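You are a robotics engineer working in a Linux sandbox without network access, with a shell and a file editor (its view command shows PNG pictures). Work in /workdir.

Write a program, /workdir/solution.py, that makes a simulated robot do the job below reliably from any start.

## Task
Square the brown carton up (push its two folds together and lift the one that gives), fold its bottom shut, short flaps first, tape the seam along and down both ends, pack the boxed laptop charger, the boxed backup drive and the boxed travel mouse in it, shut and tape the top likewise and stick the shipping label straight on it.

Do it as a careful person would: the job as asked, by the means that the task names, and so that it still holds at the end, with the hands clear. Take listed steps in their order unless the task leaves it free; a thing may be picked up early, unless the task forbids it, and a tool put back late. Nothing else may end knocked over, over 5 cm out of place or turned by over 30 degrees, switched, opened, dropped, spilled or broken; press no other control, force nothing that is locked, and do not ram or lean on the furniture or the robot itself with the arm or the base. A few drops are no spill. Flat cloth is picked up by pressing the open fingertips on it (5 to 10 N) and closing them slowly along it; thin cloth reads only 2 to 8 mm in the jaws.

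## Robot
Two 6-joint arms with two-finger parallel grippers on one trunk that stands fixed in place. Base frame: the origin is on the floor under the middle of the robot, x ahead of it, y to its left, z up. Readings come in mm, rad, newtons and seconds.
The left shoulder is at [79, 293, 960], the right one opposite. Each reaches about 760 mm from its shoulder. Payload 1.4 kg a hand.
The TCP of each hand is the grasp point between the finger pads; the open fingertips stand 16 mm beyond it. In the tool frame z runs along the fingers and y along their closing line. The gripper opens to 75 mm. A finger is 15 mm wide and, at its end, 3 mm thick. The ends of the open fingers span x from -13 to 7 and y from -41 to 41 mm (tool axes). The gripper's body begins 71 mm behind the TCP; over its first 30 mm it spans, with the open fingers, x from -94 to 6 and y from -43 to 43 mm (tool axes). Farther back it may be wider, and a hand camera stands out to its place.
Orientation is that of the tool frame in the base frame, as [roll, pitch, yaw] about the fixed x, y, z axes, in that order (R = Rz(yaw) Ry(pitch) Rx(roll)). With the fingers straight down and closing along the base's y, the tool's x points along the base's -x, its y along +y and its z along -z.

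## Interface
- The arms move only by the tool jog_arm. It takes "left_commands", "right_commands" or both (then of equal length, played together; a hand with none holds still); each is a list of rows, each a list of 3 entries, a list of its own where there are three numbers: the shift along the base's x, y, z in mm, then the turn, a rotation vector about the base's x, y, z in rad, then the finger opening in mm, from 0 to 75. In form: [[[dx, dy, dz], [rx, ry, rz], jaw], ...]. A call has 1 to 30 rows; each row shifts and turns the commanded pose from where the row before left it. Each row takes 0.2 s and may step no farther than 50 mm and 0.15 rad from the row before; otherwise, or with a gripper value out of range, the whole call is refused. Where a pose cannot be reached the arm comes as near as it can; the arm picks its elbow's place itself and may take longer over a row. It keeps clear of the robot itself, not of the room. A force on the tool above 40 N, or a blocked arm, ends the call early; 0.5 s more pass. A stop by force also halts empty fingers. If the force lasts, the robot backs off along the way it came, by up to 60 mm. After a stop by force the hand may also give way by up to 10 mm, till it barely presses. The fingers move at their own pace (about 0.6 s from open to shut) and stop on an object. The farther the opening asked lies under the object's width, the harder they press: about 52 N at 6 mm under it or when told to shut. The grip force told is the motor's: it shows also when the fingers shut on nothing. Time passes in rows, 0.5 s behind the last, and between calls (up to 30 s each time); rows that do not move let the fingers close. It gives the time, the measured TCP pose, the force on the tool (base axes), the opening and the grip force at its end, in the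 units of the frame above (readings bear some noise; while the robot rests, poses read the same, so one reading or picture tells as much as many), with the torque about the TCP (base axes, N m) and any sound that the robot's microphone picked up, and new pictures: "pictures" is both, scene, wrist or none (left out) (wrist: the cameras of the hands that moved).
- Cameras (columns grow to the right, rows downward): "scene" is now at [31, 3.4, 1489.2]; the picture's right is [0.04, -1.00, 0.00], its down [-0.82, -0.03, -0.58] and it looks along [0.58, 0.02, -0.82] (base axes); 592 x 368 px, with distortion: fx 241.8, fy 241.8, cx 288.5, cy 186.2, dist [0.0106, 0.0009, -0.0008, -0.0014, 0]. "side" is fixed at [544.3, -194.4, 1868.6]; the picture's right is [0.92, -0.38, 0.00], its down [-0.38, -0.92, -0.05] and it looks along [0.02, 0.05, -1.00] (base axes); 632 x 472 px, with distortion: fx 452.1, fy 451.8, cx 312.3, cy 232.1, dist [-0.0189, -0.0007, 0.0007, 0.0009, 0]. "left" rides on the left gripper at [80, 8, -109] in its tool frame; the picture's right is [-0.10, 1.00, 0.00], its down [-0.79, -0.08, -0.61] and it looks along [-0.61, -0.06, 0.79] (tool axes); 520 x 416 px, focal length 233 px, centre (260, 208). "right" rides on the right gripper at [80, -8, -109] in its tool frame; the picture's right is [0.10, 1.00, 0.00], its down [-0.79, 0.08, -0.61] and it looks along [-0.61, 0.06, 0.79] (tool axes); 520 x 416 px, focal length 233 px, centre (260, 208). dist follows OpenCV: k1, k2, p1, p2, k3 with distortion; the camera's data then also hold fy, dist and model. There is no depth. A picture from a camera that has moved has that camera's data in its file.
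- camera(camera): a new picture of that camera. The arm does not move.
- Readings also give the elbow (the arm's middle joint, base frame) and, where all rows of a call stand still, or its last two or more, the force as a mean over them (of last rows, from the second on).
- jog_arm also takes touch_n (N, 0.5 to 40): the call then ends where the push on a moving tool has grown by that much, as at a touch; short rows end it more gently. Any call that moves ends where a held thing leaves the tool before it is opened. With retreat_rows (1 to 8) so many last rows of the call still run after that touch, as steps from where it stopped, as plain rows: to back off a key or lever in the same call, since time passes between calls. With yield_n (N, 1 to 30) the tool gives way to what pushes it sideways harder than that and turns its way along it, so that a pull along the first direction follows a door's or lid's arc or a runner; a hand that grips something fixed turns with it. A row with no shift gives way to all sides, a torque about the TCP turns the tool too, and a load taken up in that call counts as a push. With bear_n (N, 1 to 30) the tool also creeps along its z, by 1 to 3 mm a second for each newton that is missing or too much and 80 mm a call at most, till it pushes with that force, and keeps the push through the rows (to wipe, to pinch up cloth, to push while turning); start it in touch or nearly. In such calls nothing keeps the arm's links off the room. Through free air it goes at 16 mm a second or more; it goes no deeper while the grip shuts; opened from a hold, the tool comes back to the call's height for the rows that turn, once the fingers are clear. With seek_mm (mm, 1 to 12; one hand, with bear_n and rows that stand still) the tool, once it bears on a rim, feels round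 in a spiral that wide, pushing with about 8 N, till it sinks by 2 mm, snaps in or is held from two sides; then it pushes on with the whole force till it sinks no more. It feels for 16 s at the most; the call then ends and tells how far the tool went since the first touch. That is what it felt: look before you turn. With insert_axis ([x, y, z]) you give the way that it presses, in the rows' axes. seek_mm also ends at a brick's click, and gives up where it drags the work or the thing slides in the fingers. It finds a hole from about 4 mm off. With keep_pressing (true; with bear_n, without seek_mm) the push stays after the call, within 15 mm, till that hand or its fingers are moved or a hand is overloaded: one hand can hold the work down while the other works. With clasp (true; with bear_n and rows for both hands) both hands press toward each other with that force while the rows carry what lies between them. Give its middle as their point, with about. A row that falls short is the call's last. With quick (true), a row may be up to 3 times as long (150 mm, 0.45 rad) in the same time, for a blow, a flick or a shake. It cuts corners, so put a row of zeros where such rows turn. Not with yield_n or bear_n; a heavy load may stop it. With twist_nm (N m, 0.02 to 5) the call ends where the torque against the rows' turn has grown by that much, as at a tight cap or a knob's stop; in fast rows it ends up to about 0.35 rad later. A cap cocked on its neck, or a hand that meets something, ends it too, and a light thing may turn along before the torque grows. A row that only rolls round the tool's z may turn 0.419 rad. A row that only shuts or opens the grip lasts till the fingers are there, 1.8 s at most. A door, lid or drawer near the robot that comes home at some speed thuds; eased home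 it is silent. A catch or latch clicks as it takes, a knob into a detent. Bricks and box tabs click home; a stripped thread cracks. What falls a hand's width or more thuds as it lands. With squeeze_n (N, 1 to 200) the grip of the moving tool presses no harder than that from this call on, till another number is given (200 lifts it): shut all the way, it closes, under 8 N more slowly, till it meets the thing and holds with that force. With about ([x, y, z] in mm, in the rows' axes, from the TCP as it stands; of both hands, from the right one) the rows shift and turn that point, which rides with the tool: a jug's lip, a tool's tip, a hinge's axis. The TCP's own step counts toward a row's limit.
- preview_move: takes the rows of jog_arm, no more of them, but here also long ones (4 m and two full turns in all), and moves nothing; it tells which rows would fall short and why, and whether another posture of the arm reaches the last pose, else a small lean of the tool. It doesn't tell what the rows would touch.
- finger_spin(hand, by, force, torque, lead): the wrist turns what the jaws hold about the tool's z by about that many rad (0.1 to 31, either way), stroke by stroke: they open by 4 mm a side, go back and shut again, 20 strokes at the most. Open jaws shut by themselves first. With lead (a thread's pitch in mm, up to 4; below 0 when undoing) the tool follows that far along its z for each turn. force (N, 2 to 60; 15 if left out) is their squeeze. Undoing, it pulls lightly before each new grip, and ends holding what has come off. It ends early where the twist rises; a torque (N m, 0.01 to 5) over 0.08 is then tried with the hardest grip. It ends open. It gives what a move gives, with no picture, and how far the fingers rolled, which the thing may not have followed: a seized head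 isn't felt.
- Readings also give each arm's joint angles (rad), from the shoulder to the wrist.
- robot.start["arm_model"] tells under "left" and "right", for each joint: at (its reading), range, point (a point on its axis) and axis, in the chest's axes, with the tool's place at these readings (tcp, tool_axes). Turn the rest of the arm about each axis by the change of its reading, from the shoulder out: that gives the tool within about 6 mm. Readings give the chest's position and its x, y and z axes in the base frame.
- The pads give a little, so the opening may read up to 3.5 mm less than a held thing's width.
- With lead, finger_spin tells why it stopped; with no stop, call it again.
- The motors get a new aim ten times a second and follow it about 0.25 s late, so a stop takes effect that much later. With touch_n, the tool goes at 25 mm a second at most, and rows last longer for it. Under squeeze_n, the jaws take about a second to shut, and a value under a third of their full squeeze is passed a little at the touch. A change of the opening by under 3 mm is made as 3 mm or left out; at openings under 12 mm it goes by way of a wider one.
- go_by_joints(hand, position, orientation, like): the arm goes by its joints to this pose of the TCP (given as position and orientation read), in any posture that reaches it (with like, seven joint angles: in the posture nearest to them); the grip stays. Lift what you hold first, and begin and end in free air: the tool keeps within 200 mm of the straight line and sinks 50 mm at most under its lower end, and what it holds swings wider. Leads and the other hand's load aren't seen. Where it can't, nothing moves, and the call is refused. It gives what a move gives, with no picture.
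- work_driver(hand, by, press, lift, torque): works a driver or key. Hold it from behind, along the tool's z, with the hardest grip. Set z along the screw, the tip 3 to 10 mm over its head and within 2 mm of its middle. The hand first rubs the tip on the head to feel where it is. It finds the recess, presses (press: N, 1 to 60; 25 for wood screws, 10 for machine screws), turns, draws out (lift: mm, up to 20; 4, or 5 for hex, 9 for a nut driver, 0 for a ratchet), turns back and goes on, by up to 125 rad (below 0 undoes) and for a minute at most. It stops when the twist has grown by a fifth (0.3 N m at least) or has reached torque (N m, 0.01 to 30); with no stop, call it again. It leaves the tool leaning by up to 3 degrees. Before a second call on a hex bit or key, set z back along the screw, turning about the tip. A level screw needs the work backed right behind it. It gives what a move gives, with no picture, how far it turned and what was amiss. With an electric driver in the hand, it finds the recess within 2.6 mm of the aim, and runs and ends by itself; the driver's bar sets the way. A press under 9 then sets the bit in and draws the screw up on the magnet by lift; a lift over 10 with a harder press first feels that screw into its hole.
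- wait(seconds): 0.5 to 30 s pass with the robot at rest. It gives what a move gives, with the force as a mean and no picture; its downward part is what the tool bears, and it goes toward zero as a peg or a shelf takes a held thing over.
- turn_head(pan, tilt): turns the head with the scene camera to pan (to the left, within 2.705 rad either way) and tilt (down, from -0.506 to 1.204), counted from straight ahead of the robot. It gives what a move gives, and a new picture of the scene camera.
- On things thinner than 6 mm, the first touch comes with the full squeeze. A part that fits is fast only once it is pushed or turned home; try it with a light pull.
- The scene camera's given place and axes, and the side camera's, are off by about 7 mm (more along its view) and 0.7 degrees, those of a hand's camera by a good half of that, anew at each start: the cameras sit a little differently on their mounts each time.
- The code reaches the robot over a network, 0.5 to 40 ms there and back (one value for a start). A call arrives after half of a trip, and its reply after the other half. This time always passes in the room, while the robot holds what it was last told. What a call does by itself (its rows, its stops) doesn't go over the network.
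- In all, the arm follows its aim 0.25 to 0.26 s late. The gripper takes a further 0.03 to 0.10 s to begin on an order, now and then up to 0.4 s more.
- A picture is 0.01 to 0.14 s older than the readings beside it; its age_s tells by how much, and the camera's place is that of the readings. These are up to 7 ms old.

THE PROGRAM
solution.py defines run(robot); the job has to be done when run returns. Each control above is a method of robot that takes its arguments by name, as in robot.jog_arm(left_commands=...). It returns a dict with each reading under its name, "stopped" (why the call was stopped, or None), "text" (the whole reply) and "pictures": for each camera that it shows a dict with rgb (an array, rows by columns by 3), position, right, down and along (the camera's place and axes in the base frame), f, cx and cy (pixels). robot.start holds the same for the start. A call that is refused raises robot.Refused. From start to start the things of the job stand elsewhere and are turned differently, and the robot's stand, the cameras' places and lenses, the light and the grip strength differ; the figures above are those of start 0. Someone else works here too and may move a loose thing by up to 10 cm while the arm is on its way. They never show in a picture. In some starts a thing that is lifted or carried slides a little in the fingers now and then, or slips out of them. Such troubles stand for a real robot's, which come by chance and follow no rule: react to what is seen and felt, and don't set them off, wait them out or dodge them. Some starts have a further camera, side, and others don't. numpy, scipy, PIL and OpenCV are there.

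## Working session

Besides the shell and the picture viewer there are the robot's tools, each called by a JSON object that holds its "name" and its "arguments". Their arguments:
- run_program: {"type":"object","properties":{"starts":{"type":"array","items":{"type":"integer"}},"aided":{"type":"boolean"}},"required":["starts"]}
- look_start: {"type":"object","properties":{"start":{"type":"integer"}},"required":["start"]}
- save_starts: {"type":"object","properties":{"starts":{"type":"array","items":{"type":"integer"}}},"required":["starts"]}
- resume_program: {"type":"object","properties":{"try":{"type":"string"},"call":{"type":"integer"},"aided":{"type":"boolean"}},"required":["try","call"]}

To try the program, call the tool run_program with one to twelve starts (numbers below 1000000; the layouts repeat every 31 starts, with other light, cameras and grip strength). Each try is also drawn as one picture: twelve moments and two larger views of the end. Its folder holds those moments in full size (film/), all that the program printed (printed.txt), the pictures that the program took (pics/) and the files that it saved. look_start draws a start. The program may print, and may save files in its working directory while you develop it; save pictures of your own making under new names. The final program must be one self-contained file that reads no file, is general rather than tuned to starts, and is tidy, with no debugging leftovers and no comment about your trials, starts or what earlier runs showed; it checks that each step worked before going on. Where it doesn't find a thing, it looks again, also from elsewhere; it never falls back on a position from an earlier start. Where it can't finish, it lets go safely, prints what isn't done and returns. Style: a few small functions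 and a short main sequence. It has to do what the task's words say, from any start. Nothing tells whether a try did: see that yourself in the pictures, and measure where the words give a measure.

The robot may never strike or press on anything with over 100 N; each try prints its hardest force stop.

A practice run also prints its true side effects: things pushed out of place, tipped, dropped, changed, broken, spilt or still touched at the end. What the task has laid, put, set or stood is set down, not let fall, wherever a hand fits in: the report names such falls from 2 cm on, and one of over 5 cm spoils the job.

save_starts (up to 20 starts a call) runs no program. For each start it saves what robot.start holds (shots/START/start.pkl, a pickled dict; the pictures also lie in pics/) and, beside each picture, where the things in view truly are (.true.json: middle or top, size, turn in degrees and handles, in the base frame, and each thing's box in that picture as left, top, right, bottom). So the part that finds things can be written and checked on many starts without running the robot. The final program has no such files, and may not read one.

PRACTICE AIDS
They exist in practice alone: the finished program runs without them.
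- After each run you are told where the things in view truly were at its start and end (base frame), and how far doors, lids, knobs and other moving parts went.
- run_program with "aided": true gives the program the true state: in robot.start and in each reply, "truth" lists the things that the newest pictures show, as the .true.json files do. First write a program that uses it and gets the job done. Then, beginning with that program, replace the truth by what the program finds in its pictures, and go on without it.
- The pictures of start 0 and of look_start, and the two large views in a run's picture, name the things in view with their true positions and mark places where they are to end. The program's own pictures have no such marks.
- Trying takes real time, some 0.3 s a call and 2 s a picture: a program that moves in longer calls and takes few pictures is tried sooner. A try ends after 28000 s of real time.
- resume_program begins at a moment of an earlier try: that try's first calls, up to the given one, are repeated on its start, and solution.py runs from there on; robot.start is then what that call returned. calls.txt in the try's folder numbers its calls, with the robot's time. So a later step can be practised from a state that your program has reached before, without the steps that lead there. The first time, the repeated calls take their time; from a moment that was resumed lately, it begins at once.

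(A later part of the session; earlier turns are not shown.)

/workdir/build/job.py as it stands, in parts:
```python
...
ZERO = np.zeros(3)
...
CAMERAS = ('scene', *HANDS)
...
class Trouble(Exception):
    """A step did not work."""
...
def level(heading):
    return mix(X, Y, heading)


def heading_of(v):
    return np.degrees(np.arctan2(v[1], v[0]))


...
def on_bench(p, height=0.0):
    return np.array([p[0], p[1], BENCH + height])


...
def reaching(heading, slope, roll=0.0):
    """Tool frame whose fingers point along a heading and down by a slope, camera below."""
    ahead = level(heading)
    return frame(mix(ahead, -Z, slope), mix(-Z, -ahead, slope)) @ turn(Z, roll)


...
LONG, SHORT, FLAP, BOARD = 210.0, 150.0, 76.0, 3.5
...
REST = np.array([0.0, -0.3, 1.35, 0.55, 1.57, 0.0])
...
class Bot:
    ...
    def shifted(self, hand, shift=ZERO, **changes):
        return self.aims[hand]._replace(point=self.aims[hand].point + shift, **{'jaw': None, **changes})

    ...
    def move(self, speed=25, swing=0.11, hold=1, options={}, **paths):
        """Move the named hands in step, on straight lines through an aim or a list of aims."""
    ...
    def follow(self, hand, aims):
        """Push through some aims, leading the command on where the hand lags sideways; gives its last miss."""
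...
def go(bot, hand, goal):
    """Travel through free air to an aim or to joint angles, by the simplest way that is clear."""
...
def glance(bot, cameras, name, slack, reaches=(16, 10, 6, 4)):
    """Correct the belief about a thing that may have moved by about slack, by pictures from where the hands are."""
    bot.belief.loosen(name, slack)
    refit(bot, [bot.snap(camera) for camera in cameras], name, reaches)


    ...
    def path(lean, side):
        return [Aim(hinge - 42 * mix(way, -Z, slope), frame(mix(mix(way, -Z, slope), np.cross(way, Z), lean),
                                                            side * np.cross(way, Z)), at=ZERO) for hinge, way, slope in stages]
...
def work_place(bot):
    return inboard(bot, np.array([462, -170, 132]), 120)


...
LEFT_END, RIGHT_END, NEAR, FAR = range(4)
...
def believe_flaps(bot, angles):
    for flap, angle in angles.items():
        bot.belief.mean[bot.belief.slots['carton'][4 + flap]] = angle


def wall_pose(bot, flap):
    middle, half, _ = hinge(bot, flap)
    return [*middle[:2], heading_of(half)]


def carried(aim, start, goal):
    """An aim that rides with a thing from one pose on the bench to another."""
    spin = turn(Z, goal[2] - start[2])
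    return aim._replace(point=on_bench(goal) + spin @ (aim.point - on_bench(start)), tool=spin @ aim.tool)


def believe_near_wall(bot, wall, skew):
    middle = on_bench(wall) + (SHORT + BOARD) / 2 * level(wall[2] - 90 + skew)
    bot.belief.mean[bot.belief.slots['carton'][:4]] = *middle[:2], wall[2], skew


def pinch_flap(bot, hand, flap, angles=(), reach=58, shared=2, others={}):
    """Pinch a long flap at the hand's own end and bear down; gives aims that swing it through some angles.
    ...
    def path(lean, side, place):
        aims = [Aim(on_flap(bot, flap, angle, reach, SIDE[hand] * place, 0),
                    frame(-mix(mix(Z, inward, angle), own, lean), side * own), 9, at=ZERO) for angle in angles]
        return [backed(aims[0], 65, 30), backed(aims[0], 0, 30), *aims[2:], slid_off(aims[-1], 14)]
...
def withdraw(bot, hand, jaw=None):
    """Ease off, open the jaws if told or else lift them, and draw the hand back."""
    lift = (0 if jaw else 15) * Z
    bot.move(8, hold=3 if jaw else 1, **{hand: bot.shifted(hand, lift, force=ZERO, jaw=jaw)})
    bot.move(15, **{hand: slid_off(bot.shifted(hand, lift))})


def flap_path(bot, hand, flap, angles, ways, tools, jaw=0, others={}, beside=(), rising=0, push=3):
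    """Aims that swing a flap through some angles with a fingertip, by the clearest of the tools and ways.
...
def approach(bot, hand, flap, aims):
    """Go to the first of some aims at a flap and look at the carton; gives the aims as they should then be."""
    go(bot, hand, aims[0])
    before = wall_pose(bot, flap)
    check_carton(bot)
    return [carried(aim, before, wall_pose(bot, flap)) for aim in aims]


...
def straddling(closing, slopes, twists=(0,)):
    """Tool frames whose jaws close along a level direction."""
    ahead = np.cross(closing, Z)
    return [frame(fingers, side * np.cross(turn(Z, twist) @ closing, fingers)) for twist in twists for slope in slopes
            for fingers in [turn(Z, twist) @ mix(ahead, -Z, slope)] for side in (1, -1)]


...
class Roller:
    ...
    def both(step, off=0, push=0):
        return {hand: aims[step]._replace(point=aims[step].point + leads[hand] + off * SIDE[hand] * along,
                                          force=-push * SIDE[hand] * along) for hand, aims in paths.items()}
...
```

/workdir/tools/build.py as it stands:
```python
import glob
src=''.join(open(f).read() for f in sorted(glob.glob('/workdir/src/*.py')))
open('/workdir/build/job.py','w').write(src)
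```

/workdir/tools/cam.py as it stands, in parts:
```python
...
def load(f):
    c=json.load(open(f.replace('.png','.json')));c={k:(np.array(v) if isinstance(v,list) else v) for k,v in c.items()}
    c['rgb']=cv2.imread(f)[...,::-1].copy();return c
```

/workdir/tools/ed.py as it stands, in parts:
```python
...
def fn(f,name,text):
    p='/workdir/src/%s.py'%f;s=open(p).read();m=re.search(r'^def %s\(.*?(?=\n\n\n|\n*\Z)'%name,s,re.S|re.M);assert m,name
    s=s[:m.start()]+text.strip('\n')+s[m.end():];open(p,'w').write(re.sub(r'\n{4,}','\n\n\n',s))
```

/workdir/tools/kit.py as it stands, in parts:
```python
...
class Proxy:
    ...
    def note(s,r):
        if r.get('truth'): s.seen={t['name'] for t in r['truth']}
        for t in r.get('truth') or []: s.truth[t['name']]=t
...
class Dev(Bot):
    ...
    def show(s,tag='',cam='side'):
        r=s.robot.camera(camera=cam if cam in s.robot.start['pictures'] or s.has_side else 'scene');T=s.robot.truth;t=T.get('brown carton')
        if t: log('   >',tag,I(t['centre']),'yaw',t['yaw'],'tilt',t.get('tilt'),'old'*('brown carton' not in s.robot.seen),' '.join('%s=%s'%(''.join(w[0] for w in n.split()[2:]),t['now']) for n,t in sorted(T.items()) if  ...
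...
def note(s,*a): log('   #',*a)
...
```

```bash
cd /workdir && cat tools/g11.py tools/kit.py tools/sol tools/sm tools/seg tools/ed.py; cat src/60_gun.py src/62_square.py
```

```text
import sys; sys.path.insert(0,'/workdir/tools')
from kit import *
plain=job.choose;explain(12);loud=job.choose
for rm in (167,94.5):
  for place,places,rising in eval(sys.argv[1]):
    b=dry('108_start2',2);b.belief.set('carton',[462,-170,132,0,0,0,0,-5],[1]*8,partial(box_shape,rm));b.travel(left=REST,right=REST)
    job.choose=plain;draw_to(b,np.array(place));job.choose=loud;a=b.aims['left']
    print(rm,place,places,rising,'L room %.0f'%inverse('left',tcp_of(a),a.tool)[1],describe(a.tool),end='')
    flap_path(b,'right',RIGHT_END,(22,45,70,90),[((62,60,55,50),places)],[reaching(place[2]-off,slope,roll) for slope in (60,50,70,40) for off in range(0,91,10) for roll in range(-90,91,15)],rising=rising)
"dev harness: logging, truth, checkpoints"
import sys,os,glob,pickle,time,traceback
sys.path[:0]=['/workdir/build']
import job
from job import *
np.set_printoptions(precision=1,suppress=True,linewidth=200)
def log(*a):
    with open('log.txt','a') as f: print(*a,file=f)
I=lambda v:np.round(v).astype(int)
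class Proxy:
    def __init__(s,robot): s.r=robot;s.start=robot.start;s.Refused=robot.Refused;s.said=set();s.calls=0;s.truth={};s.seen=set();s.note(robot.start)
    def note(s,r):
        if r.get('truth'): s.seen={t['name'] for t in r['truth']}
        for t in r.get('truth') or []: s.truth[t['name']]=t
    def __getattr__(s,n):
        def f(**k):
            r=getattr(s.r,n)(**k);s.calls+=1;s.note(r)
            for l in r.get('text','').split('\n'):
                if any(w in l.lower() for w in('sound','heard','microphone')) and l.strip()!='heard: rip': log('   ~',l[:150])
                elif n=='jog_arm' and not re.match(r'(time|left_|right_|chest|head pan|heard|$)',l) and l[:40] not in s.said: s.said.add(l[:40]);log('   ?',l[:500])
            return r
        return f
class Dev(Bot):
    heard=[]
    def play(s,stages,hold,**k):
        steps=stages[0]
        try: Bot.play(s,stages,hold,**k)
        except Trouble as e: log('  TROUBLE',str(e)[:100],[l[:400] for l in s.reply['text'].split('\n') if 'reach' in l],[I(s.where(h).point) for h in steps]);raise
        fr=[f for f in traceback.extract_stack() if f.name not in('play','move','travel','grip')][-1]
        for h in steps if fr.name not in('to','roll_over') else ():
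            a=s.aims[h];w=s.where(h,a.at);q,m=inverse(h,tcp_of(a),a.tool)
            log('%s:%d'%(fr.name[:9],fr.lineno),'%.0f'%s.reply['time'],h[0],I(w.point),'e',I(w.point-a.point),I(np.degrees(rotvec(w.tool@a.tool.T))),'F',I(s.force(h)),'g%.0f'%s.gap(h),'!!%d'%m if m<3 else '')
    def miss(s):
        T=s.robot.truth;w=[T.get('brown carton '+n) for n in('left wall','right wall')]
        if None in w or not w[0]['name'] in s.robot.seen or not w[1]['name'] in s.robot.seen: return ''
        a,c=[np.array(x['centre']) for x in w];p=s.belief['carton'];e=p[:2]-(a+c)[:2]/2
        return 'ERR along %.1f across %.1f yaw %.1f'%(e@level(p[2])[:2],e@level(p[2]-90)[:2],wrap(p[2]-heading_of(a-c),180))
    def errs(s): return errs(s.belief,{k:v for k,v in s.robot.truth.items()})
    def snap(s,c):
        v=Bot.snap(s,c);return v
    def mark(s,name):
        s.reply=s.robot.wait(seconds=0.5);d={k:v for k,v in s.__dict__.items() if k not in('robot','reply')}
        pickle.dump((d,s.robot.calls,s.robot.truth,[s.reply[h+'_position'] for h in HANDS]),open('mark_%.1f.pkl'%s.reply['time'],'wb'));log('MARK',name,'call',s.robot.calls,'t',s.reply['time'])
    def show(s,tag='',cam='side'):
        r=s.robot.camera(camera=cam if cam in s.robot.start['pictures'] or s.has_side else 'scene');T=s.robot.truth;t=T.get('brown carton')
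        if t: log('   >',tag,I(t['centre']),'yaw',t['yaw'],'tilt',t.get('tilt'),'old'*('brown carton' not in s.robot.seen),' '.join('%s=%s'%(''.join(w[0] for w in n.split()[2:]),t['now']) for n,t in sorted(T.items()) if 'now' in t and n in s.robot.seen and 'back wall' not in n and 'right wall' not in n and abs(t['now'])>1.5),[n for n in s.robot.seen if 'tape' in n and n!='red tape gun'] or '')
def begin(robot):
    p=Proxy(robot);st=robot.start
    if st['time']>0:
        found=[]
        for f in sorted(glob.glob('/workdir/runs/*/mark_*.pkl'))[::-1]:
            dt=abs(float(f.split('mark_')[1][:-4])-st['time'])
            if dt<.35:
                d,n,T,pos=pickle.load(open(f,'rb'));found.append((dt+max(np.abs(np.array(x)-st[h+'_position']).max() for h,x in zip(HANDS,pos)),len(found),f,d,n,T))
        if found and min(found)[0]<3:
            e,_,f,d,n,T=min(found)
            if e>.4:log('state mismatch',e,f)
            b=Dev.__new__(Dev);b.__dict__.update(d);b.loads={h:Load(*l) for h,l in b.loads.items()};b.__dict__.setdefault('homes',{});b.robot=p;b.reply=st;p.calls=n;p.truth={**T,**p.truth};return b
        raise SystemExit('NO STATE %s %s %s'%(st['time'],st['left_position'],st['right_position']))
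    b=Dev(p);b.has_side='side' in st['pictures'];return b
def describe(tool):
    heading, slope = heading_of(tool[:, 2]), np.degrees(np.arcsin(-tool[2, 2]))
    return round(heading), round(slope), round(heading_of((reaching(heading, slope).T @ tool)[:, 0]))
job.describe=describe;BOT=[];_refine=job.refine
def logged_refine(belief,views,reaches,names=None,rough=False):
    r=_refine(belief,views,reaches,names,rough)
    if BOT and not rough:
        f=sys._getframe(1);n=f.f_locals.get('name','carton');who=f.f_code.co_name;who=f.f_back.f_code.co_name if who=='refit' else who
        if who=='survey': log('   # fits',{k:round(float(v),2) for k,v in r.items()})
        else: log('   # fit',who,n,'%.2f'%r[n],belief[n],BOT[0].miss() if n=='carton' and len(belief[n])==8 else '')
    return r
job.refine=logged_refine
def note(s,*a): log('   #',*a)
Dev.note=note
def truths(T):
    o={}
    for n,k in(('charger','boxed laptop charger'),('drive','boxed backup drive'),('mouse','boxed travel mouse'),('feeder','shipping label'),('carton','brown carton')):
        if k in T:o[n]=np.r_[T[k]['centre'][:2],T[k]['yaw']]
    if 'red tape gun' in T:t=T['red tape gun'];o['gun']=np.r_[(t['centre']+38.5*level(t['yaw'])+9.5*level(t['yaw']+90))[:2],t['yaw']]
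    return o
def errs(belief,T):
    s=''
    for n,t in truths(T).items():
        if n in belief.slots:
            e=belief[n][:3]-t;e[2]=wrap(e[2],360 if n in('gun','feeder') else 180);s+=' %s %s'%(n[:2],e)
    return s
def pin(b):
    "shift the belief's gauge onto the truth (dev only)"
    T=truths(b.robot.truth);d=np.mean([T[n][:2]-b.belief[n][:2] for n in ITEMS],0);B=b.belief
    for n in B.slots:B.mean[B.slots[n][6:8] if n in HANDS else B.slots[n][:2]]+=d
    log('pinned',d,errs(B,b.robot.truth))

def guard(f):
    def run(robot):
        b=begin(robot);BOT[:]=[b]
        try: f(b)
        except Exception as e:
            fr=traceback.extract_tb(e.__traceback__);log('FAILED',repr(e)[:150],[(x.name,x.lineno) for x in fr[2:8]]);b.show()
    return run
class DryRobot:
    "kinematic stand-in: goes exactly where it is told"
    Refused=RuntimeError
    def __init__(s,b): s.b=b;s.truth={};s.seen=set();s.calls=0;s.t=0;s.start=dict(pictures={})
    def reply(s,**k):
        r=dict(time=s.t,stopped=None,text='')
        for h in HANDS:
            p,R=s.b.sent[h];r.update({h+'_position':p,h+'_orientation':Rotation.from_matrix(R).as_euler('xyz'),h+'_joint angles':np.insert(inverse(h,p,R)[0],2,0),h+'_finger_gap':max(s.b.jaws[h],s.gap),h+'_contact_force':ZERO})
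        return r
    gap=2.5
    def jog_arm(s,**k): s.t+=.5+.2*len(k.get('left_commands',k.get('right_commands')));return s.reply()
    wait=reply
def dry(run,name=-1):
    "state of a checkpoint with a kinematic robot; pictures are skipped"
    f=sorted(glob.glob('/workdir/runs/%s*/mark_*.pkl'%run),key=lambda f:float(f.split('mark_')[1][:-4]))[name];d,n,T,pos=pickle.load(open(f,'rb'))
    b=Dev.__new__(Dev);b.__dict__.update(d);b.loads={h:Load(*l) for h,l in b.loads.items()};b.robot=DryRobot(b);b.robot.truth=T;b.reply=b.robot.reply();b.show=b.mark=lambda *a:None;b.snap=lambda c:None;b.miss=lambda:''
    BOT[:]=[];job.refine=lambda bel,v,r,names=None,rough=False:dict.fromkeys(bel.shapes,.6)
    os.chdir('/tmp');open('log.txt','w');return b
def why(hand,aim,jaw,walls,other=None):
    c,room=job.balls(hand,aim,jaw);R=job.RADII;o=[(2*room,'room%s'%I(np.degrees(inverse(hand,tcp_of(aim),aim.tool)[0])))]
    nm=lambda i:str(I(job.HAND_BALLS[i,:3])) if i<len(job.HAND_BALLS) else 'arm%d'%(i-len(job.HAND_BALLS))
    for k,(n,off,t) in enumerate(walls+job.FURNITURE):
        g=(c@n.T-off).max(1)-R;g=(g+2)/job.FROM_TIP if t else g;o.append((g.min(),'%s~w%d%s'%(nm(g.argmin()),k-len(walls),'t'*int(t))))
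    if other is not None:
        G=cdist(c,other[0])-job.BERTHS-job.BERTHS[:,None];i,j=np.unravel_index(G.argmin(),G.shape);o.append((G.min(),nm(i)+'~other'+nm(j)))
    return min(o)
def explain(limit=8):
    "make choose print what binds"
    old=job.choose
    def choose(bot,hand,plans,scenes,beside=(None,),enough=25,needed=0):
        p=old(bot,hand,plans,scenes,beside,enough,-99);mate=other_hand(hand);jaw=bot.jaws[hand];r=[]
        for k,(a,w,o) in enumerate(zip(p,cycle(scenes),cycle(beside))):
            jaw=jaw if a.jaw is None else a.jaw;e=why(hand,a,jaw,w,o and job.balls(mate,o,bot.jaws[mate] if o.jaw is None else o.jaw))
            if e[0]<limit:r.append('%d:%.0f %s'%(k,*e))
        print('  ',traceback.extract_stack()[-2].name,hand,describe(p[-1].tool),r);return p
    job.choose=choose

def steps(b,first=0,last=99):
    for k,(w,f) in list(enumerate(STEPS))[first:last+1]:
        f(b)
        if k==0 and b.robot.truth: pin(b)
        b.show('done %d'%k);b.mark('%d %s'%(k,w))
#!/bin/bash
# tools/sol < body  -> solution.py
cd /workdir; { echo "import sys; sys.path.insert(0,'/workdir/tools')"; echo "from kit import *"; echo "@guard"; echo "def run(b):"; sed 's/^/    /'; } > solution.py; python3 tools/build.py; python3 -m py_compile solution.py build/job.py
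#!/bin/bash
# summary of a batch: tools/sm 107 [regex]
for d in /workdir/runs/$1_*; do echo "== $(basename $d) $(grep MARK $d/log.txt | tail -1 | cut -c6-)"; grep -E "${2:-FAILED|RETRY|TROUBLE}" $d/log.txt | sed -E 's/ +/ /g; s/\[ /[/g; s/\.0([], ])/\1/g' | cut -c1-${3:-230}; done
#!/bin/bash
# tools/seg run from to [width]: log between two MARK regexes
sed -E 's/ +/ /g; s/\[ /[/g; s/\.0([], ])/\1/g' /workdir/runs/$1/log.txt | awk -v a="$2" -v b="$3" '$0~a{p=1} p{print} p&&$0~b{exit}' | grep -v "^ ?" | cut -c1-${4:-150}
"ed('45_plan', old, new): exact replacement;  fn('45_plan', name, text): replace a top-level function"
import re
def ed(f,a,b):
    p='/workdir/src/%s.py'%f;s=open(p).read();assert s.count(a)==1,(f,s.count(a),a[:60]);open(p,'w').write(s.replace(a,b))
def fn(f,name,text):
    p='/workdir/src/%s.py'%f;s=open(p).read();m=re.search(r'^def %s\(.*?(?=\n\n\n|\n*\Z)'%name,s,re.S|re.M);assert m,name
    s=s[:m.start()]+text.strip('\n')+s[m.end():];open(p,'w').write(re.sub(r'\n{4,}','\n\n\n',s))


# ---------------------------------------------------------------- handling the tape gun

HANDLE, ROLLER, GUN_MIDDLE = np.array([[-106, -26.5, 0], [103, -60, 0], [-16, -6.5, 0]])
GUN_WEIGHT, GUN_PARTS = 4.5, (((-60, 118), (-74, 54), (-30, 30)), ((-192, -60), (-38, -15), (-17, 17)))
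CARRY_GRASPS, WORK_GRASP = [reaching(0, slope) for slope in (80, 70, 60, 90)], reaching(0, 70, 180)
PARKING = np.array([425, -605, 32])


def gun_aim(pose, grasp, lift=0.0, jaw=None):
    """The hand round the handle of a gun that lies at pose."""
    axes = turn(Z, pose[2])
    return Aim(on_bench(pose, 29 + lift) + axes @ HANDLE, axes @ grasp, jaw, at=ZERO)


def take_gun(bot, grasp):
    go(bot, 'right', gun_aim(bot.belief['gun'], grasp, 85, 60))
    confirm(bot, 'gun', 'right')
    pose = bot.belief['gun']
    bot.move(15, hold=0, right=gun_aim(pose, grasp, 40))
    bot.move(10, options=GENTLY, right=gun_aim(pose, grasp))
    if not 17 < bot.grip('right', 0) < 27:
        raise Trouble('the tape gun is not in the hand')
    bot.belief.drop('gun')
    bulk = np.vstack([list(product(*part)) for part in GUN_PARTS])
    bot.loads['right'] = Load(GUN_WEIGHT, (GUN_MIDDLE - HANDLE) @ grasp, (bulk - HANDLE) @ grasp)
    bot.move(15, right=gun_aim(pose, grasp, 45))
    bot.homes.setdefault('gun', pose)


def lay_gun(bot, grasp, pose):
    bot.move(20, right=gun_aim(pose, grasp, 45))
    bot.move(8, right=gun_aim(pose, grasp, 1))
    bot.loads['right'] = Load()
    bot.move(hold=2, right=gun_aim(pose, grasp))
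    bot.grip('right', 60)
    bot.belief.set('gun', pose, [4, 4, 3], gun_shape)
    bot.move(20, right=gun_aim(pose, grasp, 85))


def move_gun(bot, goal):
    """Carry the gun to a pose, unless it lies there."""
    start = bot.belief['gun']
    if np.linalg.norm(np.r_[goal[:2] - start[:2], 2 * wrap(goal[2] - start[2])]) < 25:
        return
    plans = ([gun_aim(pose, grasp, lift, 60) for pose in (start, goal) for lift in (0, 85)] for grasp in CARRY_GRASPS)
    grasp = turn(Z, -start[2]) @ choose(bot, 'right', plans, [obstacles(bot, ['gun'])], enough=10)[0].tool
    take_gun(bot, grasp)
    go(bot, 'right', gun_aim(goal, grasp, 60))
    lay_gun(bot, grasp, goal)


def park_gun(bot):
    """Lay the gun out of the carton's way, turned so that the hand can take it to work with it."""
    move_gun(bot, inboard(bot, PARKING, 85))


def fetch_gun(bot):
    park_gun(bot)
    take_gun(bot, WORK_GRASP)


def return_gun(bot):
    move_gun(bot, bot.homes['gun'])
    confirm(bot, 'gun', 'right')
    go(bot, 'right', REST)


# ---------------------------------------------------------------- squaring the carton up

def lower_tip(tool, jaw):
    return TIP - (jaw / 2 + 3) * Y * np.sign(tool[2, 1])


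def toward_low_fold(pose, slope):
    """Frame of the right hand as it works on the high fold."""
    heading = min(pose[2] + 180, 72)
    return frame(mix(level(heading), -Z, slope), level(heading + 90))


def stop_paths(pose):
    _, u, v = placed(pose)
    for off, place in product((0, 15, 30), (0, -15, 15, -30, 30)):
        tool = frame(mix(mix(u, v, off), -Z, 55), -v)
        foot = on_bench(pose) - (LONG / 2 + 11 + off / 6) * u + place * v
        yield [Aim(foot + up * Z, tool, 0, at=lower_tip(tool, 0)) for up in (70, 6, 0)]


def stop_low_fold(bot):
    """Stand the left fingertips on the bench, as a stop for the low fold."""
    go(bot, 'right', REST)
    before = bot.belief['carton']
    aims = choose(bot, 'left', stop_paths(before), [obstacles(bot, ['carton'])], enough=10)
    go(bot, 'left', aims[0])
    confirm(bot, 'carton', 'left')
    _, low, stop = (carried(aim, before, bot.belief['carton']) for aim in aims)
    bot.move(15, left=low)
    bot.move(5, left=stop._replace(force=-3 * Z))
    bot.move(left=stop._replace(force=6 * level(before[2]) - 16 * Z))


def crack(bot, push):
    """Push the high fold toward the stop with a finger's edge, and lift it till the carton gives."""
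    pose = [*bot.belief['carton'][:3], 2]
    u = level(pose[2])
    high, tool = creases(pose)[2], toward_low_fold(pose, 55)
    under = lower_tip(tool, 0)
    edge, beside = 2 * TIP - under, on_bench(high + 18 * u)
    go(bot, 'right', Aim(beside + 70 * Z, tool, 0, at=under))
    bot.move(15, right=Aim(beside + 6 * Z, tool, at=under))
    bot.move(5, right=Aim(beside - 3 * Z, tool, None, -2 * Z, under))
    height = high[2] + 0.5 + bot.where('right', under).point[2] - BENCH
    for _ in range(4):
        bot.move(12, hold=0, right=Aim(high + 30 * u + Z, tool, at=edge))
        bot.move(7, right=[Aim(high + out * u, tool, at=edge) for out in (25, -20)])
        miss = bot.where('right', edge).point[2] - height
        if abs(miss) < 1.3:
            break
        high[2] -= 0.8 * miss
    for force in (7, 14, push):
        start = bot.where('right', edge).point
        start += np.cross(u, np.cross(bot.aims['right'].point - start, u))
        bot.move(right=Aim(start, tool, None, -force * u - Z, edge))
    for angle in (8, 14, 20, 26, 36, 46):
        given = np.linalg.norm(bot.where('right', edge).point - start + 360 * u) < 349
        if angle < 30 or given:
            point = start + SHORT * (mix(u, Z, angle) - mix(u, Z, 2))
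            bot.move(8, right=Aim(point, tool, None, -(6 if given else push) * mix(u, Z, angle / 2.5), edge))
    bot.move(12, right=Aim(start + 8 * u + 25 * Z, tool, at=edge))
    bot.move(right=Aim(start + 30 * u + 80 * Z, tool, 44, at=edge))
    bot.belief.set('carton', [*pose[:3], 16 if given else 2], [1] * 4, tube_shape)
    glance(bot, ['right'], 'carton', [5, 5, 2, 6], (30, 20, 12, 6, 4))
    bot.note('cracked', given, bot.belief['carton'])
    if bot.belief['carton'][3] < 5:
        raise Trouble('the carton does not give')


def fold_over(bot):
    """Fork the high fold and swing it up and well past square, so that it springs back to square."""
    pose, slope, jaw = bot.belief['carton'], 62, 44
    u, foot, tool = level(pose[2]), creases(pose)[1], toward_low_fold(pose, slope)

    def fork(angle, force, clear=ZERO):
        corner = foot + SHORT * mix(u, Z, angle) + 2 * (u + Z)
        point = corner - jaw * np.cos(np.radians(slope)) * (Z + u / np.tan(np.radians(max(slope, angle))))
        return Aim(np.maximum(point, on_bench(point, 6)) + clear, tool, jaw, force, lower_tip(tool, jaw - 6))
    bot.move(15, right=[fork(pose[3], ZERO, 30 * u + 40 * Z), fork(pose[3], ZERO, 30 * u + 6 * Z),
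                        fork(pose[3], ZERO, 5 * Z)])
    bot.show('forked')
    bot.move(10, right=[fork(angle, -4 * u, 4 * Z) for angle in np.linspace(pose[3], 75, 5)[1:]]
             + [fork(90, -4 * u - 8 * Z)])
    bot.show('up')
    bot.move(left=bot.shifted('left', -6 * u + 4 * Z, force=ZERO))
    bot.move(left=bot.shifted('left', -70 * u + 100 * Z))
    go(bot, 'left', REST)
    succeeds(partial(bot.move, 10, hold=8, right=[fork(angle, -2 * u - 11 * Z) for angle in (105, 120, 130, 138)]))
    bot.show('over')
    bot.move(12, right=[fork(angle, -6 * Z) for angle in (125, 110, 95)] + [fork(88, ZERO)])
    bot.move(15, right=bot.shifted('right', 60 * u + 45 * Z))
    bot.show('let go')
    bot.belief.mean[bot.belief.slots['carton'][3]] = 87
    watch_carton(bot, [10, 10, 5, 5])


def open_fold(bot, pushes):
    slide_flat(bot)
    stop_low_fold(bot)
    crack(bot, next(pushes))


def square_up(bot):
    persist(bot, 'gun', ['right'], park_gun)
    persist(bot, 'carton', HANDS, open_fold, cycle((22, 25, 28)), tries=6)
    fold_over(bot)


def tip_up(bot, hinge, ahead, place, height):
    """Lift the lying carton by the upper long flap that points at the robot, and stand it on its far end.

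    height is that of the flap's hinge once the carton stands.
    """
    onward, width = level(place[2] - 90), SHORT + 1.5 * BOARD

    def tilted(angle):
        return on_bench(place) + (26 - width / 2) * onward + turn(np.cross(onward, Z), angle) @ (width * onward + height * Z)
    stages = [(hinge - 85 * ahead + 30 * Z, ahead, 35), (hinge - 75 * ahead - 12 * Z, ahead, 32),
              (hinge - 12 * Z, ahead, 32), (hinge, ahead, 32), (hinge + 50 * Z + 10 * ahead, ahead, 55),
              (tilted(35) + 16 * Z, onward, 72), *((tilted(angle), onward, 72) for angle in (31, 20, 11, 1)),
              (tilted(1) + 70 * Z - 45 * onward, onward, 72)]

    def path(lean, side):
        return [Aim(hinge - 42 * mix(way, -Z, slope), frame(mix(mix(way, -Z, slope), np.cross(way, Z), lean),
                                                            side * np.cross(way, Z)), at=ZERO) for hinge, way, slope in stages]
    go(bot, 'left', REST)
    aims = choose(bot, 'right', (path(lean, side) for lean in (0, 15, -15, 30, -30) for side in (1, -1)),
                  [obstacles(bot, ['carton'])], enough=14)
    go(bot, 'right', aims[0]._replace(jaw=75))
    bot.move(15, right=aims[1:4])
    if not 0.7 < bot.grip('right', 0) < 8:
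        raise Trouble('the flap is not in the fingers')
    bot.move(12, right=aims[4])
    bot.move(12, hold=2, right=aims[5])
    bot.move(8, right=aims[6:8])
    bot.grip('right', 30)
    bot.move(8, right=aims[8:10])
    bot.grip('right', 45)
    bot.move(15, right=aims[10])
    bot.belief.set('carton', [*place, 0, 0, 0, 0, -5], [1] * 8, partial(box_shape, height))


def work_place(bot):
    return inboard(bot, np.array([462, -170, 132]), 120)


def stand_tube(bot):
    """Stand the squared carton on its top flaps; it sways as it is set down."""
    pose, place = bot.belief['carton'], work_place(bot)
    ahead, sway = placed(pose)[2], -30 * level(place[2])
    hinge = np.mean(creases(pose)[2:], 0) + BOARD / 2 * Z - WALL / 2 * ahead
    tip_up(bot, hinge, ahead, place + sway, UPSIDE_DOWN)
    bot.belief.mean[bot.belief.slots['carton'][:3]] = place
    watch_carton(bot, [15, 15, 8, 8, 5, 5, 5, 10])
```

```bash
cd /workdir && tools/seg 121_start17 "MARK 2" "FAILED" 140 | head -60; python3 tools/g11.py "[((462,-170,132),(-57,-57,-55,-50),12),((462,-170,100),(-55,-52,-48,-42),12),((462,-170,112),(-55,-52,-48,-42),12)]"
```

```text
MARK 2 stand it bottom up call 144 t 291.9
go:897 295 r [438 -301 1337] e [-1 -1 -1] [0 1 0] F [0 0 0] g75 
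 # ease left 14 (-50, 50, -1)
go:897 298 l [315 -117 1018] e [-3 0 -4] [1 1 -1] F [1 -2 1] g30 
 # fit glance carton 0.40 [463.7 -176. 131. -18.5 -3.4 -0.3 -0.4 -6.5] ERR along -0.6 across -1.6 yaw -0.2
pinch_fla:1467 300 l [340 -146 973] e [-4 2 1] [0 0 0] F [-2 2 0] g30 
pinch_fla:1468 302 l [341 -145 973] e [-3 3 1] [0 0 0] F [-1 1 1] g3 
pinch_fla:1470 303 l [342 -146 972] e [-2 2 0] [1 0 0] F [-3 3 5] g3 
draw_to:1554 304 l [353 -165 973] e [-2 1 1] [0 1 -1] F [-1 3 0] g3 
draw_to:1555 306 l [349 -171 972] e [1 1 1] [1 -1 0] F [0 -2 7] g3 
 # fit glance carton 0.21 [475.8 -190.9 131.3 -13.1 -1.2 -0.4 -7.9 -6.9] ERR along -1 across -3.2 yaw -0.1
 # ease right -4 (61, 60, 0)
go:897 312 r [516 -318 979] e [2 -1 4] [-1 -1 0] F [-1 0 1] g0 
shut_shor:1571 316 r [479 -252 931] e [13 0 26] [0 -5 1] F [-2 0 37] g0 
 > right [425 -211 857] yaw -46 tilt 86 bbf=-5.5 fbf=-6.8 ftf=-25.2 lw=91 rbf=48.9 
shut_shor:1573 318 r [499 -290 977] e [1 0 2] [-1 0 0] F [-2 0 -1] g0 
withdraw:1484 319 l [350 -173 974] e [2 -1 3] [0 0 0] F [-1 2 -1] g30 
withdraw:1485 321 l [330 -162 1002] e [0 -4 -1] [0 0 -1] F [1 0 0] g30 
go:897 325 l [440 303 1336] e [0 3 -2] [0 1 1] F [0 0 1] g30 
 > free [411 -225 861] yaw -46 tilt 90 bbf=-5.5 ftf=-8.4 lw=85.8 rbf=24.1 
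 # ease right 14 (-44, 65, 5)
go:896 330 r [497 -271 1103] e [2 3 -1] [0 0 1] F [1 0 0] g0 !!2
go:897 332 r [443 -272 1025] e [0 1 1] [0 1 0] F [1 1 1] g30 
 # fit glance carton 0.51 [469.2 -177.9 133.4 -3.3 -0.1 40.1 -0.6 -6.3] ERR along -0.8 across -2.5 yaw -0.0
pinch_fla:1467 334 r [464 -293 972] e [-3 -2 7] [-1 0 -1] F [-3 -2 6] g30 
pinch_fla:1468 336 r [470 -291 973] e [3 -1 8] [0 -1 0] F [-2 1 6] g3 
pinch_fla:1470 337 r [470 -290 972] e [3 0 7] [0 -1 0] F [0 1 10] g3 
shut_shor:1578 338 r [467 -293 971] e [3 1 7] [0 -1 -1] F [0 2 14] g3 
 # ease left 20 (-49, 40, -90)
go:897 342 l [339 -105 977] e [-3 1 2] [0 0 -1] F [0 0 0] g0 
 # fit glance carton 0.13 [473.1 -168. 127.5 -4.2 -0.1 41.5 -4. -8.5] ERR along 16.1 across 0.4 yaw -7.0
press_fla:1530 345 l [366 -103 965] e [-2 2 0] [0 0 0] F [-1 1 0] g0 
follow:691 347 l [383 -126 962] e [1 0 1] [0 -1 0] F [-1 1 0] g0 
follow:691 348 l [392 -138 940] e [-1 5 -7] [2 0 0] F [-3 4 0] g0 
follow:691 349 l [400 -147 917] e [-3 4 -6] [1 0 0] F [1 0 1] g0 
follow:691 351 l [398 -132 889] e [-7 12 -16] [4 2 0] F [-1 -1 1] g0 
 > left [438 -251 873] yaw -46 tilt 88 bbf=-5.5 fbf=-4.5 ftf=-14.4 lw=82 rbf=25 
withdraw:1484 352 r [463 -294 965] e [-1 0 0] [0 1 0] F [-1 0 -1] g29 
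withdraw:1485 354 r [453 -286 998] e [2 1 -3] [0 0 0] F [0 0 -1] g29 
 # ease right 11 (41, 70, 0)
go:897 358 r [509 -253 1020] e [2 -2 4] [0 -1 -1] F [-3 0 -2] g75 
 # fit glance carton 0.17 [478. -183.2 127.5 -4.1 85.6 39.9 -0.5 -4.3] ERR along 27.3 across 0.2 yaw -5.1
press_fla:1530 361 r [499 -251 953] e [-2 -1 -2] [0 1 0] F [3 0 0] g75 
follow:691 362 r [483 -237 938] e [-12 3 -6] [1 3 0] F [1 1 -1] g75 
follow:691 363 r [487 -231 932] e [-10 3 0] [1 2 0] F [-1 0 0] g75 
follow:691 364 r [485 -225 917] e [-10 4 -2] [1 2 0] F [1 -1 1] g75 
follow:691 366 r [487 -227 903] e [-7 1 0] [0 1 0] F [0 0 1] g75 
 > right [432 -249 861] yaw -47 tilt 90 bbf=-5.5 ftf=-9 lw=82 rbf=25 
withdraw:1484 367 l [404 -141 913] e [-1 2 -7] [1 0 0] F [-1 0 -1] g0 
withdraw:1485 368 l [383 -111 972] e [2 -2 2] [0 -1 0] F [2 -2 0] g0 
 > covered [432 -250 861] yaw -47 tilt 90 bbf=-5.5 ftf=-9 lw=82 rbf=25 
 > done 3 [432 -250 861] yaw -47 tilt 90 bbf=-5.5 ftf=-9 lw=82 rbf=25 
MARK 3 fold the short bottom flaps call 201 t 369.4
 # ease left -4 (-54, 20, -5)
go:897 373 l [456 -21 983] e [-2 0 -4] [1 1 1] F [2 -1 0] g30 
 # fit glance carton 0.38 [493.3 -207.4 132.5 -7.9 85.8 84.3 -1.5 -5.3] ERR along 0.8 across -2.2 yaw -0.2
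pinch_fla:1467 376 l [504 -97 969] e [1 1 4] [0 -1 0] F [-2 3 0] g30 
pinch_fla:1468 378 l [504 -99 970] e [1 -1 5] [0 -1 0] F [-1 1 0] g0 
FAILED Trouble('the flap is not in the fingers') [('steps', 139), ('shut_long_flaps', 1647), ('crease_far_flap', 1603), ('pinch_flap', 1469)
167 (462, -170, 132) (-57, -57, -55, -50) 12 L room 24 (-39, 49, 12)   flap_path right (72, 72, 15) ['0:0 room[ -9  43  44  88  60 -64]', '1:9 room[ -8  41  50  83  60 -64]', '2:5 [  3   9 -12]~w-3', '3:5 [  3   9 -12]~w-3', '4:1 [  3  13 -27]~w-3', '5:-1 [  3  18 -41]~w-3', '6:-2 [  3  20 -56]~w-3']
167 (462, -170, 100) (-55, -52, -48, -42) 12 L room 46 (-71, 49, 12)   flap_path right (70, 82, 45) []
167 (462, -170, 112) (-55, -52, -48, -42) 12 L room 43 (-59, 49, 12)   flap_path right (72, 72, 45) ['0:11 room[-12  34  61  82  60 -38]', '2:11 [  3   9 -12]~w-3', '3:10 [  3  -3 -27]~w-3', '4:10 [  3  -4 -41]~w-3', '5:11 [  3  20 -56]~w-3', '6:12 [  5  42 -72]~w-3']
94.5 (462, -170, 132) (-57, -57, -55, -50) 12 L room 39 (-39, 49, 12)   flap_path right (82, 72, 30) ['2:7 [  3   9 -12]~w-3', '3:7 [  3   9 -12]~w-3', '4:3 [  3  13 -27]~w-3', '5:2 [  3  18 -41]~w-3', '6:1 [  3  20 -71]~w-3']
94.5 (462, -170, 100) (-55, -52, -48, -42) 12 L room 62 (-71, 49, 12)   flap_path right (90, 72, 75) []
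94.5 (462, -170, 112) (-55, -52, -48, -42) 12 L room 59 (-59, 49, 12)   flap_path right (82, 82, 45) []
```

```bash
cd /workdir && cat > tools/g12.py <<'EOF'
import sys; sys.path.insert(0,'/workdir/tools')
from kit import *
seen={}
for f in sorted(glob.glob('/workdir/runs/1*/mark_*.pkl')):
    s=int(f.split('_start')[1].split('/')[0])
    if s in seen: continue
    try: d,n,T,pos=pickle.load(open(f,'rb'))
    except Exception as e: continue
    if d.get('edge') is None: continue
    b=Dev.__new__(Dev);b.__dict__.update(d);seen[s]=(round(heading_of(b.edge[0])),round(work_place(b)[0]))
print(sorted(seen.items()))
EOF
python3 tools/g12.py; python3 tools/g11.py "[((447,-143,108),(-55,-52,-48,-42),12),((444,-138,104),(-55,-52,-48,-42),12),((444,-138,104),(-45,-42,-38,-32),12),((462,-138,104),(-55,-52,-48,-42),12)]"
```

```text
[(0, (0, 462)), (1, (0, 462)), (2, (0, 462)), (3, (0, 462)), (4, (1, 462)), (5, (0, 462)), (6, (-1, 462)), (7, (0, 462)), (8, (-1, 462)), (9, (-1, 462)), (10, (0, 462)), (11, (-1, 462)), (12, (0, 462)), (13, (0, 462)), (14, (0, 462)), (17, (-2, 462)), (19, (0, 462)), (22, (-45, 462)), (25, (-1, 462)), (28, (0, 462)), (30, (-1, 462)), (100, (-1, 462)), (102, (-2, 462))]
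167 (447, -143, 108) (-55, -52, -48, -42) 12 L room 57 (-63, 49, 12)   flap_path right (78, 72, 60) ['3:12 [  3 -13 -27]~w-3']
167 (444, -138, 104) (-55, -52, -48, -42) 12 L room 58 (-67, 49, 12)   flap_path right (74, 82, 45) []
167 (444, -138, 104) (-45, -42, -38, -32) 12 L room 58 (-67, 49, 12)   flap_path right (74, 72, 45) []
167 (462, -138, 104) (-55, -52, -48, -42) 12 L room 56 (-67, 49, 12)   flap_path right (74, 82, 45) []
94.5 (447, -143, 108) (-55, -52, -48, -42) 12 L room 72 (-63, 49, 12)   flap_path right (88, 72, 60) []
94.5 (444, -138, 104) (-55, -52, -48, -42) 12 L room 69 (-67, 49, 12)   flap_path right (94, 72, 75) []
94.5 (444, -138, 104) (-45, -42, -38, -32) 12 L room 69 (-67, 49, 12)   flap_path right (84, 62, 60) []
94.5 (462, -138, 104) (-55, -52, -48, -42) 12 L room 73 (-67, 49, 12)   flap_path right (94, 72, 75) []
```

```bash
cd /workdir && cp -r src backup/src_w17 && cat > /tmp/e.py <<'EOF'
import sys; sys.path.insert(0,'tools')
from ed import *
fn('64_flaps','press_flap','''
def press_flap(bot, hand, flap, angles, *plan, **options):
    """Swing a short flap down, which squares the carton; if the tip is held up on the way, draw back and begin anew."""
    for _ in range(3):
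        skew = bot.belief['carton'][3]
        believe_near_wall(bot, wall_pose(bot, NEAR), 0)
        aims = flap_path(bot, hand, flap, angles, *plan, **options)
        believe_near_wall(bot, wall_pose(bot, NEAR), skew)
        aims = approach(bot, hand, NEAR, aims)
        bot.move(10, **{hand: aims[:3]})
        miss = bot.follow(hand, aims[3:])
        bot.show(hand)
        if np.hypot(*miss[:2]) < 14 and miss[2] < 18:
            believe_near_wall(bot, wall_pose(bot, NEAR), 0)
            return believe_flaps(bot, {flap: angles[-1]})
        bot.note('RETRY press', flap, miss)
        withdraw(bot, hand)
        believe_flaps(bot, {flap: 33})
    raise Trouble('a flap does not go down')
''')
fn('64_flaps','draw_to','''
def draw_to(bot, place, aims):
    """Draw the carton to a place by the near flap, which the left hand holds; gives its aims as they are there."""
    wall = [*(on_bench(place) + (SHORT + BOARD) / 2 * level(place[2] + 90))[:2], place[2]]
    aims = [carried(aim, wall_pose(bot, NEAR), wall) for aim in aims]
    bot.move(6, 0.04, left=[bot.shifted('left', force=ZERO), aims[0]._replace(force=ZERO)])
    believe_near_wall(bot, wall, bot.belief['carton'][3])
    return aims


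def crease_right_flap(bot):
    """Bend the near flap clear of the short ones, and turn the right end toward the right hand to be creased."""
    go(bot, 'right', REST)
    place = work_place(bot)
    turned = place + [-18, 20, -28]
    aims = draw_to(bot, turned, pinch_flap(bot, 'left', NEAR, (0, -12, -20, -8), 65, 3))
    bot.move(8, left=aims[1:])
    believe_flaps(bot, {NEAR: -7})
    glance(bot, CAMERAS, 'carton', [7, 7, 3, 8, 5, 5, 3, 3], (26, 18, 12, 7, 4))
    press_flap(bot, 'right', RIGHT_END, (22, 45, 70, 90), [((62, 60, 55, 50), (-47, -45, -40, -35))],
               [reaching(turned[2] - off, slope, roll) for slope in (60, 50, 70) for off in range(10, 71, 10)
                for roll in range(0, 91, 15)], rising=12)
    bot.move(15, right=bot.shifted('right', 70 * Z - 50 * level(turned[2]), force=ZERO))
    believe_flaps(bot, {RIGHT_END: 42})
    go(bot, 'right', REST)
    draw_to(bot, place, aims)
    withdraw(bot, 'left', 30)
    go(bot, 'left', REST)
    believe_flaps(bot, {NEAR: -2})
    bot.show('free')
''')
fn('64_flaps','shut_short_flaps','''
def shut_short_flaps(bot):
    """Fold the short flaps, each while the other hand holds the near flap; the right hand ends on both."""
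    crease_right_flap(bot)
    heading = bot.belief['carton'][2]
    bot.move(right=pinch_flap(bot, 'right', NEAR, (-7,))[0]._replace(force=-8 * Z))
    believe_flaps(bot, {NEAR: -6})
    press_flap(bot, 'left', LEFT_END, (22, 45, 70, 90), [((62, 60, 55, 45), (-45, -45, -40, -35))],
               [reaching(heading - off, slope, roll) for slope in (40, 45, 50) for off in (190, 200, 180, 210)
                for roll in (-90, 90, -60, 60)], push=4)
    withdraw(bot, 'right', 30)
    believe_flaps(bot, {NEAR: -2, RIGHT_END: 40})
    press_flap(bot, 'right', RIGHT_END, (52, 65, 78, 92), [((64, 66, 68, 68), s) for s in (-25, -30, -20, -15, -10)],
               straddling(level(heading), (70, 75, 65, 80, 85)), 75, {FAR: 40})
    withdraw(bot, 'left')
    bot.show('covered')
''')
EOF
python3 /tmp/e.py; python3 tools/build.py; cat tools/g5.py; tools/seg 121_start14 "MARK 8" "FAILED" 160 | head -30
```

```text
import sys; sys.path.insert(0,'/workdir/tools')
from kit import *
explain(6)
for x,y,psi in eval(sys.argv[1]):
  for rm in eval(sys.argv[2]):
    b=dry('108_start2',2);b.belief.set('carton',[x,y,psi,-16*(rm>100),0,0,0,-5],[1]*8,partial(box_shape,rm));b.travel(left=REST,right=REST)
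    print(x,y,psi,rm);job.work_place=lambda b:np.array([x,y,psi]);shut_short_flaps(b);shut_long_flaps(b)
MARK 8 fold the short top flaps call 688 t 1181.5
 # ease left 2 (-50, 10, -6)
go:897 1185 l [425 -3 902] e [0 2 -1] [0 1 1] F [0 0 1] g30 
 # fit glance carton 0.36 [459.9 -172. 131.2 -0. 88.4 91.6 -3.5 -5.7] ERR along -5.9 across -4.7 yaw 0.0
pinch_fla:1467 1188 l [465 -54 896] e [-1 0 4] [-1 0 0] F [-1 1 0] g30 
pinch_fla:1468 1190 l [466 -53 896] e [0 1 4] [-1 0 0] F [-2 1 2] g3 
pinch_fla:1470 1190 l [466 -54 897] e [0 0 5] [-1 0 0] F [-3 4 5] g3 
crease_fa:1604 1193 l [432 -84 885] e [-2 -2 6] [-2 1 0] F [-3 3 5] g3 
withdraw:1484 1194 r [476 -209 839] e [-2 -3 -6] [0 1 0] F [1 0 -1] g75 
withdraw:1485 1196 r [443 -191 908] e [3 -1 -4] [0 0 -1] F [0 0 -1] g75 
go:897 1200 r [440 -299 1332] e [1 1 -6] [0 1 1] F [-1 0 0] g75 
 TROUBLE a pose is out of reach ["left hand out of reach, approached as far as the arm can: row 6 (row 6: the arm would meet the robot's body; short by 9 mm and
FAILED Trouble('a pose is out of reach') [('steps', 139), ('shut_long_flaps', 1647), ('crease_far_flap', 1607), ('move', 677), ('play', 27), ('play', 743)]
```

```bash
cd /workdir && time python3 tools/g5.py "[(462,-170,132)]" "[167,94.5]"; grep -h "ease left" runs/121_start{5,102,14,3}/log.txt | head -0; grep -o "out of reach.*" runs/121_start14/log.txt | head -3
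```

```text
462 -170 132 167
   pinch_flap left (-39, 49, 12) []
   flap_path right (74, 72, 60) []
   pinch_flap right (-33, 64, 16) []
   flap_path left (-48, 40, -90) []
   flap_path right (42, 70, 0) []
   pinch_flap left (-41, 27, 46) ['6:3 [  3 -13 -27]~w-7t']
   pinch_flap left (-55, 27, -46) ['6:3 [  3   9 -12]~w-6t']
   press_long_flaps left (-48, 50, 0) []
out of reach, approached as far as the arm can: row 3 (row 3: joint 4 at its end (1 is at the shoulder); short by 17.0 mm and 0.035 rad)
out of reach ['right hand out of reach, approached as far as the arm can: row 3 (row 3: joint 4 at its end (1 is at the shoulder); short by 17.0 mm and 0.035 rad)'] [array([423,  60, 933])]
out of reachTraceback (most recent call last):
  File "/workdir/tools/g5.py", line 7, in <module>
    print(x,y,psi,rm);job.work_place=lambda b:np.array([x,y,psi]);shut_short_flaps(b);shut_long_flaps(b)
                                                                                      ~~~~~~~~~~~~~~~^^^
  File "/workdir/build/job.py", line 1659, in shut_long_flaps
    press_long_flaps(bot)
    ~~~~~~~~~~~~~~~~^^^^^
  File "/workdir/build/job.py", line 1651, in press_long_flaps
    raise Trouble('the long flaps do not go down')
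job.Trouble: the long flaps do not go down

real	0m2.575s
user	0m2.534s
sys	0m0.038s
```

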